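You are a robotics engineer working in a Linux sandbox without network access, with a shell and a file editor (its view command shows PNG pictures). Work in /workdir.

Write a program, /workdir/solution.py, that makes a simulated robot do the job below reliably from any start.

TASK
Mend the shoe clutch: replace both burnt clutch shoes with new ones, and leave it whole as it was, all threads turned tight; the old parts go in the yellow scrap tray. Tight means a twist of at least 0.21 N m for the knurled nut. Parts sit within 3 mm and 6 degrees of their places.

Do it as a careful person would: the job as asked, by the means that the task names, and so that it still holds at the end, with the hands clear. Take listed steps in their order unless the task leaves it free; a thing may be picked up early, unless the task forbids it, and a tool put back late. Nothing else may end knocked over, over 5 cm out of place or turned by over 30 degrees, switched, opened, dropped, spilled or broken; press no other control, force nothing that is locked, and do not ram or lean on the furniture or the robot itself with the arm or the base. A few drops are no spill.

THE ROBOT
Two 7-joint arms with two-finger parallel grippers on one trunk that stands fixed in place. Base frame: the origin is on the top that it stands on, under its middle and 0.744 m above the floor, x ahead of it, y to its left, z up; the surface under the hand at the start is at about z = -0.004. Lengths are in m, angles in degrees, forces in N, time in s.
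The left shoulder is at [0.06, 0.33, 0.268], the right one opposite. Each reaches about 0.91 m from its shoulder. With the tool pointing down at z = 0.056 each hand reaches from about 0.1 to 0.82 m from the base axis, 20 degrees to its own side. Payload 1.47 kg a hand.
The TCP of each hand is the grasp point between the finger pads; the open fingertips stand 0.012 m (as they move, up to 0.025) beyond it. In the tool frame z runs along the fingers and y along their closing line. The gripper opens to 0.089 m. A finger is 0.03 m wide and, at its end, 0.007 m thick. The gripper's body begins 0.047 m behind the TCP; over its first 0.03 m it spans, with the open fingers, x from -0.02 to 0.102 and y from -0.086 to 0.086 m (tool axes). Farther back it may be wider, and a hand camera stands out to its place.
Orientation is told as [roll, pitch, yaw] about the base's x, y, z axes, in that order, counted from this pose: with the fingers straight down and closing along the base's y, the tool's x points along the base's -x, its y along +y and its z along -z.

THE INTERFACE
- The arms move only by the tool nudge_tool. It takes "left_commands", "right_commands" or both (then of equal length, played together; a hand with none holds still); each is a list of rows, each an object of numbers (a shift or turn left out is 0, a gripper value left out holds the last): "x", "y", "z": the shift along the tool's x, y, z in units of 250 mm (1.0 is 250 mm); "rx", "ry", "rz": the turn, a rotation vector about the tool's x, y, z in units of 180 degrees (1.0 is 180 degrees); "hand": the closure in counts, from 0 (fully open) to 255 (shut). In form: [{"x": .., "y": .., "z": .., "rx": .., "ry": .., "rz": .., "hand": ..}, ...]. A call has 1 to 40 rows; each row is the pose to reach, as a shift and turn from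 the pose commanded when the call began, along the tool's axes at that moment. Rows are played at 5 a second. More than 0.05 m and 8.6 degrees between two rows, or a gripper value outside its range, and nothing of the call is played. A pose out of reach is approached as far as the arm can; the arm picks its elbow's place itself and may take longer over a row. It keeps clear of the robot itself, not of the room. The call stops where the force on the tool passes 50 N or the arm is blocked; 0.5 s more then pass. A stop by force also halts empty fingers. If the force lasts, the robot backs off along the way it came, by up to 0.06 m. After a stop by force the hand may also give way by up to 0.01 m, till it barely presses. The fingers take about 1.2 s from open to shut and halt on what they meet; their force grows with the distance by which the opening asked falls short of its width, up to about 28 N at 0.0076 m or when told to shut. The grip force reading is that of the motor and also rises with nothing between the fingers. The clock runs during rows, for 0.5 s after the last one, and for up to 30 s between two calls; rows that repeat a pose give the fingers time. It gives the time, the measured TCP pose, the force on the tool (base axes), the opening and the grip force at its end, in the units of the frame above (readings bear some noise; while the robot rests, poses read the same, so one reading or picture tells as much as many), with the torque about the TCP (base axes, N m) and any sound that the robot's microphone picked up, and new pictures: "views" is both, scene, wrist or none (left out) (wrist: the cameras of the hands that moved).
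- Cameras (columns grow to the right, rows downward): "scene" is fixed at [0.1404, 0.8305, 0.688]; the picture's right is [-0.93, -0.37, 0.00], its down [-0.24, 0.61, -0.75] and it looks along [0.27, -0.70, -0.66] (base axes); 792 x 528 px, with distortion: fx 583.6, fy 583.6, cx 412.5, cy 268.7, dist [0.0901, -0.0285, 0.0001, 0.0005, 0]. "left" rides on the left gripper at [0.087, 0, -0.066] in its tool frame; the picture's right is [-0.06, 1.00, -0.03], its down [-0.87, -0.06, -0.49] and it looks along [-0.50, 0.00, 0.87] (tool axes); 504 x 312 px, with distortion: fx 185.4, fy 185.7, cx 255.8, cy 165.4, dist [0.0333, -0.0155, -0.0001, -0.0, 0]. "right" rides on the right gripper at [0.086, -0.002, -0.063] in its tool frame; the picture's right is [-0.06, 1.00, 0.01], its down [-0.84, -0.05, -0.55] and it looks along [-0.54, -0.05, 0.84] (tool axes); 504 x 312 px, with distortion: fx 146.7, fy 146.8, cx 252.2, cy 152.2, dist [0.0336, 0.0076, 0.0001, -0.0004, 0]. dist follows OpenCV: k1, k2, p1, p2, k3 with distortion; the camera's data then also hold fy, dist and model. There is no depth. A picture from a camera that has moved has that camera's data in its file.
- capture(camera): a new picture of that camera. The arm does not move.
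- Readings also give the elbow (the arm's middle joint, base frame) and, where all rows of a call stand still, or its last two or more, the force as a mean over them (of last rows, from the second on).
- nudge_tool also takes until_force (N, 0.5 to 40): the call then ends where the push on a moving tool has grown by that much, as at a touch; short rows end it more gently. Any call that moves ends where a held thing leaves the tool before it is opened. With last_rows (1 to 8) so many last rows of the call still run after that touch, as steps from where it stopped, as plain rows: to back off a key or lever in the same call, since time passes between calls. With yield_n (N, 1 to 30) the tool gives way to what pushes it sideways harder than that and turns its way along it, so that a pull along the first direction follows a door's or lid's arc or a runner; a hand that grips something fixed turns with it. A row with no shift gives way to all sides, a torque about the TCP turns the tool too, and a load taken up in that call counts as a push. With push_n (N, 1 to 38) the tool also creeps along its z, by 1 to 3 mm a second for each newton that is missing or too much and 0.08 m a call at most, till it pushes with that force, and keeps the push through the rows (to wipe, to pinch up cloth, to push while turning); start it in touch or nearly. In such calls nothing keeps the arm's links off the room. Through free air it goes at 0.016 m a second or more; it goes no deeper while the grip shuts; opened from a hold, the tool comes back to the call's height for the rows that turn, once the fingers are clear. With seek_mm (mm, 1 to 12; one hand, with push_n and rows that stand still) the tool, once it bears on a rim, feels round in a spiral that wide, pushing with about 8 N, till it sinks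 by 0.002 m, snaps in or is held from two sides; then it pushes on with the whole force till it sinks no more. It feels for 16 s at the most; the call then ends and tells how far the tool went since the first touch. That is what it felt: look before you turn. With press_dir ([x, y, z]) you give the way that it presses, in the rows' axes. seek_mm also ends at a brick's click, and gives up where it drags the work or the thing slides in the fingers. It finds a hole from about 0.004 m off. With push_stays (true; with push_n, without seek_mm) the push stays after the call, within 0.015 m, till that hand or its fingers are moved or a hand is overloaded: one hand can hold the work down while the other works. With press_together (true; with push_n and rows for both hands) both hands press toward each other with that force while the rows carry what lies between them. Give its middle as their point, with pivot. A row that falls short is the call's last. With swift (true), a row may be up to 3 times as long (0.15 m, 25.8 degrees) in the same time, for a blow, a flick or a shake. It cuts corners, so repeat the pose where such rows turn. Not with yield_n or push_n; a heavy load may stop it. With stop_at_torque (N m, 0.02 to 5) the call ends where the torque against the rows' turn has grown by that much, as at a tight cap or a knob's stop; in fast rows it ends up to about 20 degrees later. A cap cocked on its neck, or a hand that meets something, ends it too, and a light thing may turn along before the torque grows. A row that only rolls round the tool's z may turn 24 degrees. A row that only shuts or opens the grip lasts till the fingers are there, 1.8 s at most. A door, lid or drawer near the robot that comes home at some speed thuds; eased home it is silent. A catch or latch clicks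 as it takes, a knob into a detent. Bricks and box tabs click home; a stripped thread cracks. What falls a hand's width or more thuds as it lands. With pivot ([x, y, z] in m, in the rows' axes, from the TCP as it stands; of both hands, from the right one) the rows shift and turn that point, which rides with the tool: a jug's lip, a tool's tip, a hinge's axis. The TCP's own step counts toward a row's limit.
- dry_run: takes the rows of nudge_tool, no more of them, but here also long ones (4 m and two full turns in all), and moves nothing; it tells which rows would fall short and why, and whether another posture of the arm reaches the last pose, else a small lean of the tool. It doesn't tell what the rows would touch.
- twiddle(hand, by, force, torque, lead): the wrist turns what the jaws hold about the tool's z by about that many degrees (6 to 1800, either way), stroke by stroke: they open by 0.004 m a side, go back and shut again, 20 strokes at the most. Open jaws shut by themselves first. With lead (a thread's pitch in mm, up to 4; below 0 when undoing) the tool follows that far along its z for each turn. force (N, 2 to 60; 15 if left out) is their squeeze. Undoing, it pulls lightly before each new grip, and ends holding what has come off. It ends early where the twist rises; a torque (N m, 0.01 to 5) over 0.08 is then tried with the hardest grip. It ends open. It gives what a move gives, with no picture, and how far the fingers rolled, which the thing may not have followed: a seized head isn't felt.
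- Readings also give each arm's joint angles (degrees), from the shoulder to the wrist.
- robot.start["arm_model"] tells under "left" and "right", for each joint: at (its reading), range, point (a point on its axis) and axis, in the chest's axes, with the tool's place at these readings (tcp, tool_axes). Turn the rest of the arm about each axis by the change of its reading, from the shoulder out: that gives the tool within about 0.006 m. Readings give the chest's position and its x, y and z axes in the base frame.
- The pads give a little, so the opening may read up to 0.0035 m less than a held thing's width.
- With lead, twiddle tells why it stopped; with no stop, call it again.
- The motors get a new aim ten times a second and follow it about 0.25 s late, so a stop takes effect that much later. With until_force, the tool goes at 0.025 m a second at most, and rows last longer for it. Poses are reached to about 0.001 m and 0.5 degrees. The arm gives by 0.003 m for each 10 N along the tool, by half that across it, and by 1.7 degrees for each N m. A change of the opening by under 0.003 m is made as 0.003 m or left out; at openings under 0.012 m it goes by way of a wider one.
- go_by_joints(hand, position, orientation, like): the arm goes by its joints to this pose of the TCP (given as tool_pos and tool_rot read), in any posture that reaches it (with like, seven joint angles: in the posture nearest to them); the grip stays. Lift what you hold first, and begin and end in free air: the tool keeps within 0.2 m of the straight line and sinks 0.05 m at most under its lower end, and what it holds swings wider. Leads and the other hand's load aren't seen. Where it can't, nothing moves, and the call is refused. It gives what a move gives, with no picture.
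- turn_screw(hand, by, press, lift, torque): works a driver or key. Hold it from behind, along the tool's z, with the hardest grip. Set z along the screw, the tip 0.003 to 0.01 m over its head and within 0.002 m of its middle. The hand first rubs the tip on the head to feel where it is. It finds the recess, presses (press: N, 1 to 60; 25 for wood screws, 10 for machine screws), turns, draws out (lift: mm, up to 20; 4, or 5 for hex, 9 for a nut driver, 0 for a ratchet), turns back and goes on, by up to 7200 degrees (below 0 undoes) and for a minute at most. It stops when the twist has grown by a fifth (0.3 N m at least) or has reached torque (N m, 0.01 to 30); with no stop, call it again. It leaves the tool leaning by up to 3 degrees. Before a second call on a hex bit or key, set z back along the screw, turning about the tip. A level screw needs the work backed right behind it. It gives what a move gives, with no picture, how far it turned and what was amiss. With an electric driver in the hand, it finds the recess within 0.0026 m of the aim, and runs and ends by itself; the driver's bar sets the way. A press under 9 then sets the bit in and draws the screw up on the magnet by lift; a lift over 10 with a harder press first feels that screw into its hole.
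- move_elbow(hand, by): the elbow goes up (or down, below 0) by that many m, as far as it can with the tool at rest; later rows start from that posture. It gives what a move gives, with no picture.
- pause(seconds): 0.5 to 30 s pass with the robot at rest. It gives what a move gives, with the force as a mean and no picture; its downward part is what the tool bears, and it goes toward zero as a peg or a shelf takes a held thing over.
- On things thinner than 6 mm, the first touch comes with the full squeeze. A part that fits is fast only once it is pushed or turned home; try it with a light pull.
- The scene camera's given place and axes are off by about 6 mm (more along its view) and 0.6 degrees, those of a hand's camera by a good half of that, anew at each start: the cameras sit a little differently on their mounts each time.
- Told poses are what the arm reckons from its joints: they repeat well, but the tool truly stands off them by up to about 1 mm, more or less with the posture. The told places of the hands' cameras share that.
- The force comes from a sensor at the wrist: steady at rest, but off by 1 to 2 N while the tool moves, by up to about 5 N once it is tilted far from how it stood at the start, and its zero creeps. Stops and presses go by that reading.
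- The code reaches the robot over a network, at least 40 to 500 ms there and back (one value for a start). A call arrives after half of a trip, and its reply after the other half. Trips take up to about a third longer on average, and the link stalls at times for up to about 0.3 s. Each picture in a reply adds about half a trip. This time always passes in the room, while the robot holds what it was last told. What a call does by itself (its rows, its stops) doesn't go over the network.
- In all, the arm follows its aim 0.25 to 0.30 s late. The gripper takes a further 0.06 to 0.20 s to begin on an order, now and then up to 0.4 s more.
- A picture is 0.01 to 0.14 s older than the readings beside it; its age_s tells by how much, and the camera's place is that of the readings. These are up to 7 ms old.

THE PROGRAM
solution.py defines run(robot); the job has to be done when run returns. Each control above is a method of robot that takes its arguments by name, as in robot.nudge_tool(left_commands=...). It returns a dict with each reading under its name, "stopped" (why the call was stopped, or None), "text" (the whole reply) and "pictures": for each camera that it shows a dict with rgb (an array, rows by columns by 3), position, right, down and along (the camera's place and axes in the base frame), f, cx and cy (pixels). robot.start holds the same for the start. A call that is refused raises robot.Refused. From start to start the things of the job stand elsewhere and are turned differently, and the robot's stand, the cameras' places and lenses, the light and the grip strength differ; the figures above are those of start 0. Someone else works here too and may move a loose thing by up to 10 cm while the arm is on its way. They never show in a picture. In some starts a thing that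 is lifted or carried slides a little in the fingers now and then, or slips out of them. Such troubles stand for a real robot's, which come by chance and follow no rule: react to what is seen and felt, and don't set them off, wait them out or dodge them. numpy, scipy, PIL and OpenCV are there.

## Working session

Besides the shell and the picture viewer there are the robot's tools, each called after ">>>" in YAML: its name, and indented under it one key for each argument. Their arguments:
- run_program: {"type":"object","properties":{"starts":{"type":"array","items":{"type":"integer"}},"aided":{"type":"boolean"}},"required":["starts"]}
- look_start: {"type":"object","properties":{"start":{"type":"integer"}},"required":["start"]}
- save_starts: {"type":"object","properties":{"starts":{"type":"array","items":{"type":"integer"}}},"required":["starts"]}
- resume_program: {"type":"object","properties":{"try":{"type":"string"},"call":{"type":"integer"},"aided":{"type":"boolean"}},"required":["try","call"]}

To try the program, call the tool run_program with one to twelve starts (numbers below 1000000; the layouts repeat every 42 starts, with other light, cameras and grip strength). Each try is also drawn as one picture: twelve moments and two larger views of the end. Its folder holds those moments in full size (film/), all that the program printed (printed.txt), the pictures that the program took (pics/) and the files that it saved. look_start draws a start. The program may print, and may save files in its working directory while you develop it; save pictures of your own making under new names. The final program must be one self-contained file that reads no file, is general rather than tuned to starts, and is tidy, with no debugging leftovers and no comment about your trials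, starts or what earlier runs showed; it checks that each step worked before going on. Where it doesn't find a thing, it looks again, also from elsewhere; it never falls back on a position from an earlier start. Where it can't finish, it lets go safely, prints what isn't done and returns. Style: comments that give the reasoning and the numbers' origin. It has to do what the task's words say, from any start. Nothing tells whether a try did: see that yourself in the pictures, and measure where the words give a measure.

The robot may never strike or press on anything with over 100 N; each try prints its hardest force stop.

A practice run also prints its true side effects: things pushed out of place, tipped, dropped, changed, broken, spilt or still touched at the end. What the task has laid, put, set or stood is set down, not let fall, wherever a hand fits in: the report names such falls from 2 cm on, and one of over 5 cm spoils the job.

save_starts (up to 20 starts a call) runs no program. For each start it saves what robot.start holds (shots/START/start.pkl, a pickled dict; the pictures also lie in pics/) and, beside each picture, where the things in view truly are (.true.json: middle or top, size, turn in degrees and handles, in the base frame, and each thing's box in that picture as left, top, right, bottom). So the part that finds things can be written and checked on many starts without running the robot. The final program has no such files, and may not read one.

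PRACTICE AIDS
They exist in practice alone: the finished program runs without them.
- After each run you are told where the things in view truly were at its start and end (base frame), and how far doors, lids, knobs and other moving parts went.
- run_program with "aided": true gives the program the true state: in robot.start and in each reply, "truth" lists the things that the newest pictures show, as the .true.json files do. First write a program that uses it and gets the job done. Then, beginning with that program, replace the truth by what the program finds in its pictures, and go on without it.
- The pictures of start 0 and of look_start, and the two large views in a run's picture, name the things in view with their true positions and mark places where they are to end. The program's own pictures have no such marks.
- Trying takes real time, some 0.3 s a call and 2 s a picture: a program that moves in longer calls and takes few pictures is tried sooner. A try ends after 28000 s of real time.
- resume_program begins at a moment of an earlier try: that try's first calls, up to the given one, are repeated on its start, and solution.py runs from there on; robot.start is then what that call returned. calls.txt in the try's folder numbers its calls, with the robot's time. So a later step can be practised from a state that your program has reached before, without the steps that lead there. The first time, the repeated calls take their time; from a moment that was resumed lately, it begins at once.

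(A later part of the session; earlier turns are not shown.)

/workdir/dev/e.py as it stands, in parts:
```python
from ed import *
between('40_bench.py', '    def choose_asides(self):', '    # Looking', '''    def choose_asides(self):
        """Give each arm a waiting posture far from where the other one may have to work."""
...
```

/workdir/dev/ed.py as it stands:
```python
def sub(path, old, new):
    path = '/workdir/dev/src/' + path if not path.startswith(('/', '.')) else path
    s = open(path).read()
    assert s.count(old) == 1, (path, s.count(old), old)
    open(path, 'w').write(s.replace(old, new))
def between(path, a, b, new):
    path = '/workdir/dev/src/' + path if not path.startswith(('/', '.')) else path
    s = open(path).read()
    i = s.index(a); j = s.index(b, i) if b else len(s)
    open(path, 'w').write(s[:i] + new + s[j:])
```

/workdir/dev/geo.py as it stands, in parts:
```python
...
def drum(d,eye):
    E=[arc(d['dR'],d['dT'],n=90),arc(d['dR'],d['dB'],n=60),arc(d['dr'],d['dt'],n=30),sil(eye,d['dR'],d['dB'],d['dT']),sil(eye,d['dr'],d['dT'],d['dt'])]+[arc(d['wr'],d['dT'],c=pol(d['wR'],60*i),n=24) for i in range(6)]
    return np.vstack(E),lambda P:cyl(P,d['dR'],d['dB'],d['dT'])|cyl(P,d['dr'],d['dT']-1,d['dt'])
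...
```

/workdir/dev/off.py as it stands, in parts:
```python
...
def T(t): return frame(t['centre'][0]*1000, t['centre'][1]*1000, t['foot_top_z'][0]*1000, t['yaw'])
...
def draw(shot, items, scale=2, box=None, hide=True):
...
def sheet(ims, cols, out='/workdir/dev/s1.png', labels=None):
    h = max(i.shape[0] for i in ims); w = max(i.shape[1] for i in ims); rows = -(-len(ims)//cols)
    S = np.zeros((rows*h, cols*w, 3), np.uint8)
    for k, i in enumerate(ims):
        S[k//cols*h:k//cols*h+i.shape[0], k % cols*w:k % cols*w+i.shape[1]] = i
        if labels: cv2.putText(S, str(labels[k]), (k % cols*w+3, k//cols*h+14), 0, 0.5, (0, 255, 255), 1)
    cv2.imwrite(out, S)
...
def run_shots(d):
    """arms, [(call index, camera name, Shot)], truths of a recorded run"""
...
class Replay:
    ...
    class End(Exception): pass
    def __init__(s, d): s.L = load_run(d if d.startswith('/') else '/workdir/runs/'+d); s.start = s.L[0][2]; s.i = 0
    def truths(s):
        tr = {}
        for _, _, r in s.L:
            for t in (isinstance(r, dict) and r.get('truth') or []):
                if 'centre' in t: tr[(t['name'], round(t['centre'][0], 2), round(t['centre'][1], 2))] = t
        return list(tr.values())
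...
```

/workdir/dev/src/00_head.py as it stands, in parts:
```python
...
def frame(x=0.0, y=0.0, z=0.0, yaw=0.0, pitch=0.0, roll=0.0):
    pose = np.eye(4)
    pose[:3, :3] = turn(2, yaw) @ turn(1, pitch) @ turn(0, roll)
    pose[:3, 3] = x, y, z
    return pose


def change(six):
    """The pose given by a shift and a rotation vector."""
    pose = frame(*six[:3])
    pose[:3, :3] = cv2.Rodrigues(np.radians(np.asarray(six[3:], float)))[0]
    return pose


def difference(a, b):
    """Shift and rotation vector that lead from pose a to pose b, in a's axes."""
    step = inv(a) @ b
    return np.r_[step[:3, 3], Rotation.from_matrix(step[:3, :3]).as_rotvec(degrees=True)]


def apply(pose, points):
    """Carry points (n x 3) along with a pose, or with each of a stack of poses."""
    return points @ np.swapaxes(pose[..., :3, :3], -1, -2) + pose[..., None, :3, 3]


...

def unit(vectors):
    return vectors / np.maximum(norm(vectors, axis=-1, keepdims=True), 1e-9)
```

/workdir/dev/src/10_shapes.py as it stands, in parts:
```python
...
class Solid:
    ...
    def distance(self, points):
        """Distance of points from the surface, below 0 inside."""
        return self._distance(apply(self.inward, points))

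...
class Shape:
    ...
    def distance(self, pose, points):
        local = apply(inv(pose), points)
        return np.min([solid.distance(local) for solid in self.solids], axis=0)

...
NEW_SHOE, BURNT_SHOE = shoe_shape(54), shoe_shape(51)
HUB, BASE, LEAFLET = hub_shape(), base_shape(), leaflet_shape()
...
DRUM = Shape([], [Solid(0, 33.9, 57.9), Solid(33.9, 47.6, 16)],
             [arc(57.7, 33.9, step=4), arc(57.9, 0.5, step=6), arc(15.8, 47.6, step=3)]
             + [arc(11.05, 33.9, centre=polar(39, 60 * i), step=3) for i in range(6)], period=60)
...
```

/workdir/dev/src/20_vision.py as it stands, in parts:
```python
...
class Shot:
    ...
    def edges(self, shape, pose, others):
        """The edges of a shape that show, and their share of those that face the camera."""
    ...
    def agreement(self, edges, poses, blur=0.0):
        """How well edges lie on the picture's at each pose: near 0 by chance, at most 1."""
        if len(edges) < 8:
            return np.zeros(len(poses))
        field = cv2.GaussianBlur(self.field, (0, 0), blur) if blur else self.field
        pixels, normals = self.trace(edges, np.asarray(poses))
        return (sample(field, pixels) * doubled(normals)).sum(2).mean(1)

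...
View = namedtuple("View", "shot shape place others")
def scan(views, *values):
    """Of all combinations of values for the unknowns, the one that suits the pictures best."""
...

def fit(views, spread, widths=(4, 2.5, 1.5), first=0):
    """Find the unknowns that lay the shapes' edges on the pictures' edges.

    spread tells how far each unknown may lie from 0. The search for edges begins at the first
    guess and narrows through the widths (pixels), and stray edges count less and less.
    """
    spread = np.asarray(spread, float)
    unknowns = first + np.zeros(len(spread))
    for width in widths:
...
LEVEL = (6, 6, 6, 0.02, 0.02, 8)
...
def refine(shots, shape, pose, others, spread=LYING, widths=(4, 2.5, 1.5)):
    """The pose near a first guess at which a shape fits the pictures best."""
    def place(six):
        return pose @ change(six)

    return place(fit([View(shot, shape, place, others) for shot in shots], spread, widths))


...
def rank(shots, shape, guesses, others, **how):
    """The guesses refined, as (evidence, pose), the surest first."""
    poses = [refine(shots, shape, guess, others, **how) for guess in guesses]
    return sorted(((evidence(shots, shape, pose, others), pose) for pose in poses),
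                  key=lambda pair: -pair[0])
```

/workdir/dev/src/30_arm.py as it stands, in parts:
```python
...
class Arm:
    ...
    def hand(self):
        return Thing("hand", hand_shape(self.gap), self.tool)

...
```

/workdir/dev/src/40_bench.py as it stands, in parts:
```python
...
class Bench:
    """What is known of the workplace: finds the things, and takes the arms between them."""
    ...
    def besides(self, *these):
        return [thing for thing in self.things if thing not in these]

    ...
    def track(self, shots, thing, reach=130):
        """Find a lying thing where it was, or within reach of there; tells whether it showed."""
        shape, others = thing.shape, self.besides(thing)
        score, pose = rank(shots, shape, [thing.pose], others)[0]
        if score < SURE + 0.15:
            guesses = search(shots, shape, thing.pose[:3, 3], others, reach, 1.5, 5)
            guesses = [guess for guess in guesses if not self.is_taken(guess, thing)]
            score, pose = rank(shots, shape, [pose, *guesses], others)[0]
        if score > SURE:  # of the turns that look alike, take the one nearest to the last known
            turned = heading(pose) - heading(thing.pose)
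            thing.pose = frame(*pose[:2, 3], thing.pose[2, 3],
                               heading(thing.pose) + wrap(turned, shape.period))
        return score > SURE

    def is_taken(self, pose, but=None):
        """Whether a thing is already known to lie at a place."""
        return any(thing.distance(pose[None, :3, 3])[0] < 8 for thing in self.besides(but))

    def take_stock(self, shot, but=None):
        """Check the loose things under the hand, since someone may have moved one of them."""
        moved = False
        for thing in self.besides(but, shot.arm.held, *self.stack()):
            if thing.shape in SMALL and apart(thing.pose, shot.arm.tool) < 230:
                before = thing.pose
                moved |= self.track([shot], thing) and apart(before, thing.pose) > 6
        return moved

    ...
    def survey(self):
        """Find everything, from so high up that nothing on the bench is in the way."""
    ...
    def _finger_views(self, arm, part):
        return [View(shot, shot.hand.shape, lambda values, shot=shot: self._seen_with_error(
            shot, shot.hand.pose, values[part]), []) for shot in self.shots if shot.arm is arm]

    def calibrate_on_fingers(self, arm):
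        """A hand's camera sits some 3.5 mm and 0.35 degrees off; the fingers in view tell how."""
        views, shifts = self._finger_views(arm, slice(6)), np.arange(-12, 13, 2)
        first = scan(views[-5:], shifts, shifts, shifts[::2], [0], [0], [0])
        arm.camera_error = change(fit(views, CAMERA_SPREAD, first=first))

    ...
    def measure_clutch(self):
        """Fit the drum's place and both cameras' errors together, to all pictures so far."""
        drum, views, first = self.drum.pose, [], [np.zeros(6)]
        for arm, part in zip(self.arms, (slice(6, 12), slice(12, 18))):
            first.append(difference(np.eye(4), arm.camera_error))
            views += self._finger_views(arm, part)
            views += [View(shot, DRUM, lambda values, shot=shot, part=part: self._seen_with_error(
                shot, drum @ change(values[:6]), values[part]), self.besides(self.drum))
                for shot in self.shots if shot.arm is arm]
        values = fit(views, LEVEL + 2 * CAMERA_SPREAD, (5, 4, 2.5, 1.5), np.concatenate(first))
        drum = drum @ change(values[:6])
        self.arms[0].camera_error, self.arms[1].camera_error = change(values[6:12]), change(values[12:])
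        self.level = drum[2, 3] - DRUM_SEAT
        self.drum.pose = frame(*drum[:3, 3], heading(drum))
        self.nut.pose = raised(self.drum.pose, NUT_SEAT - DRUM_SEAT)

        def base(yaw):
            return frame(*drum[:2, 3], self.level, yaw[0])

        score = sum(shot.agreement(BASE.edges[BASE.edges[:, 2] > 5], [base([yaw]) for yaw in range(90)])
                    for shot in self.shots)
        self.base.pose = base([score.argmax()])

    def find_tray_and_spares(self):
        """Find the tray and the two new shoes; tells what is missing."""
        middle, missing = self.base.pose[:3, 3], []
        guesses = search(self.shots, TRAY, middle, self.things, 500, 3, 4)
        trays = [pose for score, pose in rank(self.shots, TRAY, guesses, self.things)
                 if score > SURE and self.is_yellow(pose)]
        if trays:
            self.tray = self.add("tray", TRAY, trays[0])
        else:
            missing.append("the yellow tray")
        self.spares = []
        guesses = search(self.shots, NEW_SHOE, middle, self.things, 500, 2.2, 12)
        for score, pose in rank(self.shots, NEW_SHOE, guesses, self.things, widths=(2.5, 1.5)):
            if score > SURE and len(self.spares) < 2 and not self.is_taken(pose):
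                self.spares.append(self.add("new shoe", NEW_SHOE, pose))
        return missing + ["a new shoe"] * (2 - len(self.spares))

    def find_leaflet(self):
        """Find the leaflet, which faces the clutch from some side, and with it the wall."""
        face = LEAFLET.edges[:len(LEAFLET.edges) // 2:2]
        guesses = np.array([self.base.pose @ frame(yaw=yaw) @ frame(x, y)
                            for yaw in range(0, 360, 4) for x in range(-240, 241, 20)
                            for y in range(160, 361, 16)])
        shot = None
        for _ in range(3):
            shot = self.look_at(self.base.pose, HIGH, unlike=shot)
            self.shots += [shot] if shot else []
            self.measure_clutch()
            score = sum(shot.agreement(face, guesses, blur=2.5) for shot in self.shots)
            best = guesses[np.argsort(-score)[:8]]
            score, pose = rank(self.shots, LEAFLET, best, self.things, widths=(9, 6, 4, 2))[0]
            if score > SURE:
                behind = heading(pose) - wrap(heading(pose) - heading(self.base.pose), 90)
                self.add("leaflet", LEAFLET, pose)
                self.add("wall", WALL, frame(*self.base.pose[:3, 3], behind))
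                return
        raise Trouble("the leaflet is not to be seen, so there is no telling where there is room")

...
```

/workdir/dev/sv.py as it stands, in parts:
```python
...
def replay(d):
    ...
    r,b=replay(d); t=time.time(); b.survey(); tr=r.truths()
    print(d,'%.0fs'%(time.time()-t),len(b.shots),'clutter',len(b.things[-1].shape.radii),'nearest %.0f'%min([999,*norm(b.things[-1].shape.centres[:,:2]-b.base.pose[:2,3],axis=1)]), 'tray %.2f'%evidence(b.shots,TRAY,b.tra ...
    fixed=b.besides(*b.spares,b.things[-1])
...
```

View /workdir/dev/s1.png

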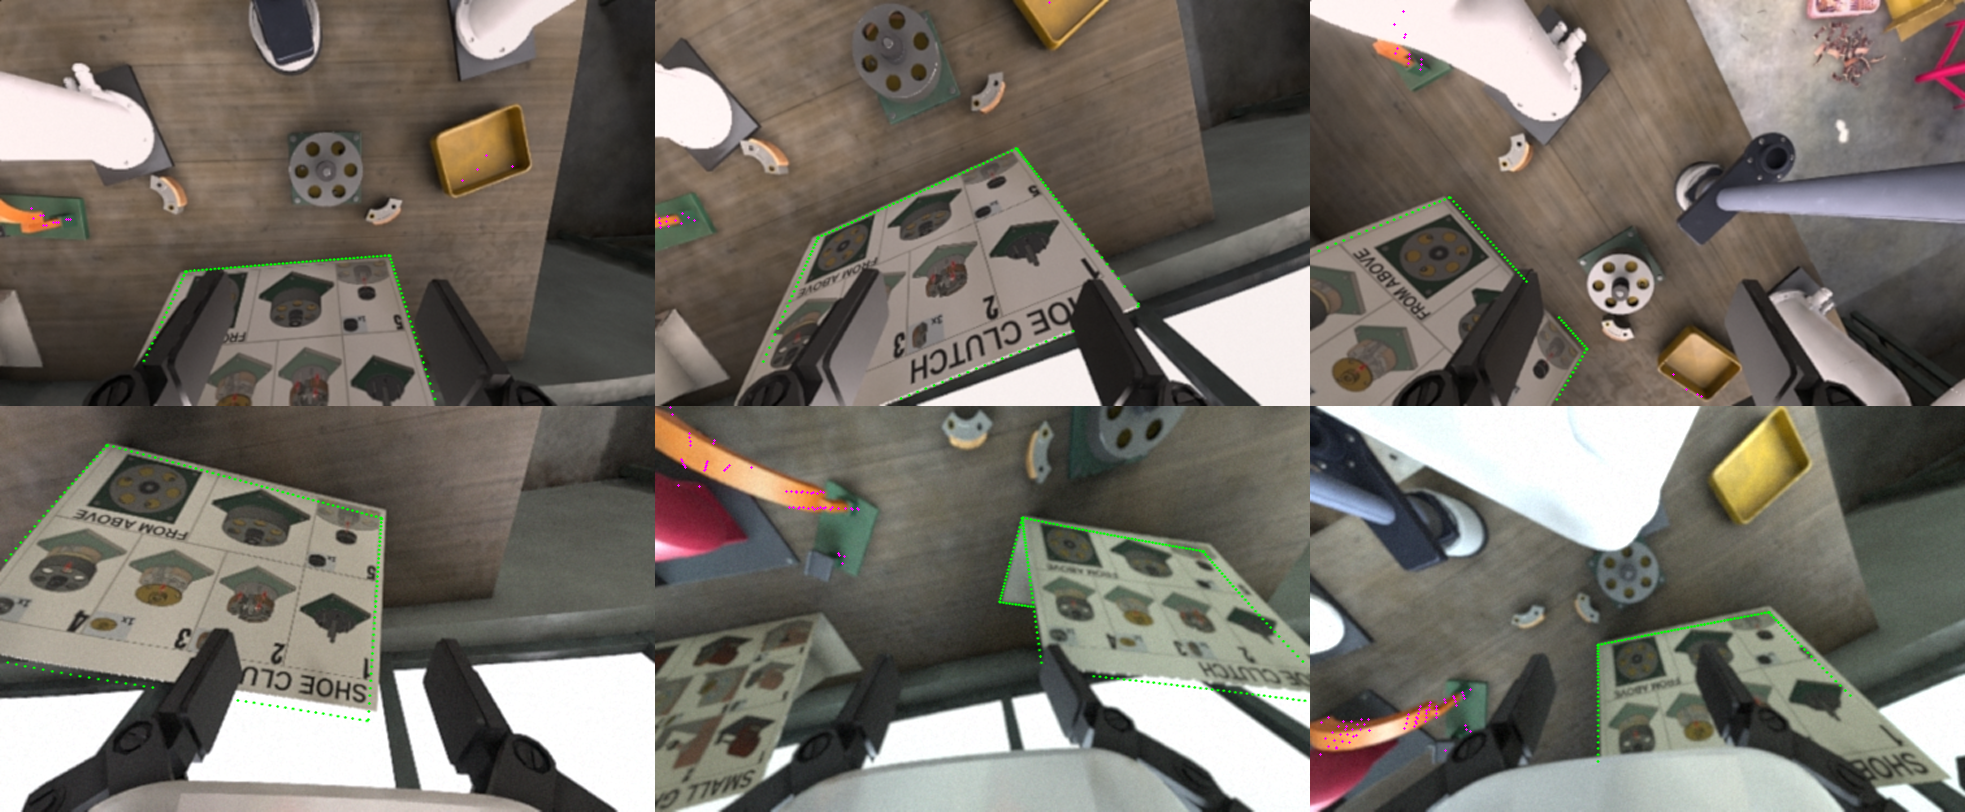

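```bash
cd /workdir/dev && python3 - <<'E'
from ed import *
sub('20_vision.py', '''def fit(views, spread''', '''def sweep(shots, shape, pose, others, shifts, lifts, yaws):
    """The pose on a grid round a rough guess that suits the pictures best."""
    views = [View(shot, shape, lambda values: pose @ frame(*values), others) for shot in shots]
    return pose @ frame(*scan(views, shifts, shifts, lifts, yaws))


def fit(views, spread''')
sub('00_head.py', '''def unit(vectors):''', '''def both_ways(limit, step):
    return np.arange(-limit, limit + step / 2, step)


def unit(vectors):''')
sub('40_bench.py', "np.arange(-12, 13, 2)", "both_ways(12, 2)")
sub('40_bench.py', """        drum, views, first = self.drum.pose, [], [np.zeros(6)]
""", """        drum = sweep(self.shots, DRUM, self.drum.pose, self.besides(self.drum),
                     both_ways(20, 4), both_ways(12, 4), both_ways(5, 5))
        views, first = [], [np.zeros(6)]
""")
sub('40_bench.py', """            best = guesses[np.argsort(-score)[:8]]
            score, pose = rank(self.shots, LEAFLET, best, self.things, widths=(9, 6, 4, 2))[0]
""", """            best = [sweep(self.shots, LEAFLET, guess, self.things, both_ways(20, 4), [0], both_ways(4, 1))
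                    for guess in guesses[np.argsort(-score)[:4]]]
            score, pose = rank(self.shots, LEAFLET, best, self.things)[0]
""")
sub('/workdir/dev/sv.py', "'clutter',", "'drum',[difference(T(x),b.drum.pose)[:3] for x in tr if 'drum' in x['name']][0],'clutter',")
E
python3 sv.py 019_start33 019_start3 019_start23 & python3 sv.py 019_start30 019_start13 019_start10 > /tmp/o2; wait; cat /tmp/o2
```

```text
019_start33 20s 10 drum [-0.66 -1.04 -1.44] clutter 62 nearest 432 tray 0.89 leaf 0.81
   0 0.72 [236. 161.] err 1.4 share 6.9
   1 0.66 [206.  39.] err 1.5 share 6.9
   3 0.35 [180.  57.] err 32.1 share 5.6
   6 0.58 [364. 270.] err 168.0 share 3.3
019_start3 19s 10 drum [ 0.45 -0.04 -0.12] clutter 16 nearest 388 tray 0.93 leaf 0.86
   0 0.85 [254. 289.] err 0.4 share 5.7
   1 0.86 [121. 105.] err 0.4 share 4.3
   2 0.32 [483. 381.] err 246.4 share 5.4
   3 0.31 [476. 398.] err 247.5 share 5.6
019_start23 20s 10 drum [-0.03 -1.51 -0.3 ] clutter 58 nearest 272 tray 0.87 leaf 0.74
   0 0.84 [-21. 118.] err 0.6 share 4.4
   1 0.84 [159. 432.] err 2.2 share 3.7
   3 0.32 [382. 521.] err 240.1 share 4.8
   7 0.34 [363. 487.] err 210.9 share 4.7
019_start30 20s 10 drum [-1.03 -0.38 -0.03] clutter 45 nearest 312 tray 0.89 leaf 0.79
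   0 0.81 [157.  71.] err 1.3 share 5.3
   1 0.79 [-94.  69.] err 0.7 share 2.9
019_start13 20s 10 drum [0.12 0.97 3.16] clutter 13 nearest 209 tray 0.83 leaf 0.81
   0 0.67 [331.  83.] err 1.7 share 8.0
   1 0.70 [ 185. -287.] err 1.6 share 6.1
   2 0.44 [291. 190.] err 113.8 share 7.1
   3 0.43 [304. 279.] err 198.0 share 5.9
   4 0.34 [336. 258.] err 174.8 share 7.3
   5 0.36 [299. 249.] err 168.2 share 5.5
   6 0.35 [309. 265.] err 182.7 share 6.0
   7 0.38 [254. 307.] err 235.6 share 5.4
019_start10 21s 10 drum [ 0.54  0.32 -0.53] clutter 46 nearest 428 tray 0.83 leaf 0.86
   0 0.79 [290. -50.] err 1.1 share 7.0
   1 0.74 [183.  71.] err 1.5 share 7.0
   5 0.31 [308. 663.] err 353.5 share 5.2
```

```bash
cd /workdir/dev && python3 - <<'E'
from ed import *
between('40_bench.py', '    def is_taken(self', '    def take_stock', '''    def is_taken(self, shape, pose, but=None):
        """Whether a shape at a pose would lie in a thing that is known already."""
        points = apply(pose, shape.edges[:, :3])
        return any(np.mean(thing.distance(points) < 3) > 0.15 for thing in self.besides(but))

''')
sub('40_bench.py', "self.is_taken(guess, thing)", "self.is_taken(shape, guess, thing)")
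sub('40_bench.py', "self.is_taken(pose)", "self.is_taken(NEW_SHOE, pose)")
E
cat > t2.py <<'E'
from sv import *
for d in sys.argv[1:]:
    r,b=replay(d); b.survey(); tr=r.truths(); D=[T(x) for x in tr if 'drum' in x['name']][0]
    if d.endswith('33'): print([x for x in tr if 'drum' in x['name']][0])
    print(d, 'far', difference(D,b.drum.pose)[:3], [difference(np.eye(4),a.camera_error) for a in b.arms])
    close=[]
    try:
        while True: close.append(b.next_shot())
    except r.End: pass
    near=[s for s in close if s.hand.pose[2,3]-b.level>135]
    def per(): return ' '.join('%s%s'%(s.arm.side[0],(refine([s],DRUM,b.drum.pose,b.besides(b.drum),LEVEL)-D)[:3,3]) for s in near)
    print('   before',per())
    b.shots+=near; b.measure_clutch()
    print('   all', (b.drum.pose-D)[:3,3], [difference(np.eye(4),a.camera_error) for a in b.arms])
    print('   after ',per())
E
python3 t2.py 019_start33 019_start3 019_start23 & python3 t2.py 019_start30 019_start13 019_start10 > /tmp/o2; wait; cat /tmp/o2
```

```text
{'name': 'clutch drum', 'centre': [0.195, 0.275, 0.051], 'size': [0.116, 0.116, 0.047], 'yaw': -80.0, 'tilt': 0, 'foot_top_z': [0.027, 0.074]}
019_start33 far [-0.66 -1.04 -1.44] [array([ 0.69,  2.39, -0.48, -0.08,  0.1 ,  0.01]), array([-5.33,  2.54, -6.61,  0.11,  0.22, -0.21])]
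   before l[-0.28  0.28 -0.82] l[-0.25  0.55 -0.73] r[-0.67 -0.13 -0.7 ] r[-0.78  1.2  -1.31]
   all [-0.4   0.41 -0.88] [array([ 0.47,  2.45, -0.48, -0.03,  0.19, -0.07]), array([-5.16,  2.26, -6.51,  0.08,  0.2 , -0.1 ])]
   after  l[-0.34  0.4  -0.77] l[-0.35  0.46 -0.72] r[-0.5   0.02 -0.84] r[-0.81  0.98 -1.43]
019_start3 far [ 0.45 -0.04 -0.12] [array([ 1.27, -2.28,  0.38, -0.52,  0.04, -0.  ]), array([-0.7 ,  1.38,  7.96, -0.13, -0.15,  0.05])]
   before l[-0.36 -0.38 -0.54] l[-0.06  0.38 -0.05] r[-0.98  0.31  0.52] r[-0.11 -0.01  0.03]
   all [-0.39  0.05  0.14] [array([ 1.13, -2.18,  0.22, -0.46,  0.11, -0.05]), array([-0.61,  1.38,  7.97, -0.1 , -0.13,  0.09])]
   after  l[-0.29 -0.26 -0.4 ] l[-0.17  0.27 -0.02] r[-0.81  0.25  0.49] r[-0.28  0.04  0.  ]
019_start23 far [-0.03 -1.51 -0.3 ] [array([-5.89,  4.15, -4.72, -0.02,  0.7 , -0.03]), array([ 0.2 ,  3.76, -5.85,  0.33,  0.29, -0.47])]
   before l[-0.66 -2.35  3.31] l[-2.05  1.78  3.2 ] r[-0.02  0.16 -0.19] r[ 0.95  0.63 -0.31]
   all [-0.37  0.1  -1.08] [array([-2.42,  5.25,  0.03,  0.2 ,  0.08, -0.17]), array([ 0.31,  3.06, -5.43,  0.11,  0.25, -0.46])]
   after  l[-0.41  0.09 -0.78] l[-0.7  -0.28 -0.91] r[-0.03  0.01 -0.76] r[ 0.91  0.85 -0.56]
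019_start30 far [-1.03 -0.38 -0.03] [array([-0.99,  1.09, -4.21, -0.25,  0.06,  0.1 ]), array([-1.58, -0.08, -1.71,  0.33,  0.23, -0.15])]
   before l[ 0.8  -0.41  0.4 ] l[0.06 0.01 0.43] r[0.09 0.62 0.4 ] r[0.01 0.9  0.49]
   all [0.24 0.69 0.09] [array([-0.83,  1.12, -4.14, -0.26, -0.01,  0.13]), array([-1.63, -0.22, -1.69,  0.31,  0.22, -0.18])]
   after  l[ 0.76 -0.29  0.39] l[ 0.14 -0.09  0.45] r[-0.    0.68  0.34] r[0.12 0.87 0.43]
019_start13 far [0.12 0.97 3.16] [array([-0.64,  1.03,  4.89,  0.06, -0.09, -0.18]), array([-7.36, -4.18, -2.45, -1.23,  0.49,  0.23])]
   before l[ 0.89  0.11 -0.81] l[-0.94  0.34 -0.6 ] r[-2.77 -1.66  5.07] r[5.53 2.27 5.2 ]
   all [ 0.19  0.4  -0.71] [array([-1.  ,  1.21,  4.81,  0.28,  0.24, -0.06]), array([-2.96,  0.6 ,  3.96, -0.1 , -0.03, -0.07])]
   after  l[ 0.02  0.22 -0.84] l[-0.07  0.23 -0.7 ] r[ 0.46  0.44 -0.54] r[ 0.51  0.61 -0.5 ]
019_start10 far [ 0.54  0.32 -0.53] [array([-2.51, -5.26, -0.81,  0.03, -0.21,  0.  ]), array([-0.93,  0.52,  2.04,  0.25,  0.15,  0.01])]
   before l[-0.3  -0.19 -0.62] l[ 0.03 -0.4  -0.53] r[ 0.19 -0.02 -0.63] r[ 0.35 -0.22 -0.03]
   all [ 0.2  -0.26 -0.08] [array([-2.51, -5.07, -0.96,  0.05, -0.21,  0.04]), array([-0.99,  0.74,  1.98,  0.29,  0.19,  0.04])]
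   after  l[-0.36 -0.18 -0.45] l[ 0.1  -0.33 -0.35] r[ 0.25 -0.13 -0.51] r[ 0.35 -0.14  0.03]
```

```bash
cd /workdir/dev && cat > t2.py <<'E'
from off import *
ims=[]
for d,side,true,false in (('019_start23','left',[-2.42,5.25,0.03,0.2,0.08,-0.17],[-5.89,4.15,-4.72,-0.02,0.7,-0.03]),('019_start13','right',[-2.96,0.6,3.96,-0.1,-0.03,-0.07],[-7.36,-4.18,-2.45,-1.23,0.49,0.23])):
    arms,S,tr=run_shots('/workdir/runs/'+d); a=arms[side]; S=[s for i,c,s in S if c==side]
    for e in (true,false):
        a.camera_error=change(e)
        print(d,[ '%.2f/%.2f'%tuple(s.agreement(s.edges(s.hand.shape,s.hand.pose,[])[0],[s.hand.pose],bl)[0] for bl in (0,1.2)) for s in S])
        ims.append(draw(S[2],[(S[2].hand.shape,S[2].hand.pose,(0,255,0))],3,(100,160,420,312)))
    a.camera_error=np.eye(4)
    b=Bench.__new__(Bench); b.shots=S
    for n in (2,4,len(S)):
        b.shots=S[:n]; v=b._finger_views(a,slice(6)); a.camera_error=np.eye(4); sh=both_ways(12,2)
        print(n, scan(v[-5:],sh,sh,sh[::2],[0],[0],[0])[:3], scan(v[-5:],both_ways(10,1),both_ways(10,1),sh,[0],[0],[0])[:3])
sheet(ims,2)
E
python3 t2.py
```

```text
019_start23 ['0.57/0.41', '0.57/0.41', '0.52/0.37', '0.51/0.37', '0.76/0.58', '0.84/0.68', '0.57/0.44', '0.59/0.45', '0.69/0.56']
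019_start23 ['0.26/0.18', '0.25/0.17', '0.36/0.27', '0.40/0.33', '0.40/0.29', '0.50/0.40', '0.31/0.23', '0.34/0.26', '0.33/0.27']
2 [-2.  4.  0.] [-2.  5.  0.]
4 [-2.  6.  0.] [-2.  5.  0.]
9 [-2.  4.  0.] [-2.  5.  0.]
019_start13 ['0.91/0.79', '0.87/0.75', '0.71/0.58', '0.68/0.61', '0.77/0.68', '0.86/0.71', '0.76/0.61', '0.84/0.71', '0.87/0.74', '0.87/0.70', '0.79/0.66']
019_start13 ['0.45/0.40', '0.45/0.37', '0.51/0.46', '0.39/0.36', '0.36/0.32', '0.42/0.37', '0.34/0.29', '0.61/0.54', '0.48/0.39', '0.42/0.32', '0.48/0.39']
2 [-2.  0.  4.] [-3.  1.  4.]
4 [-2.  0.  4.] [-3.  1.  4.]
11 [-2.  0.  4.] [-3.  1.  4.]
```

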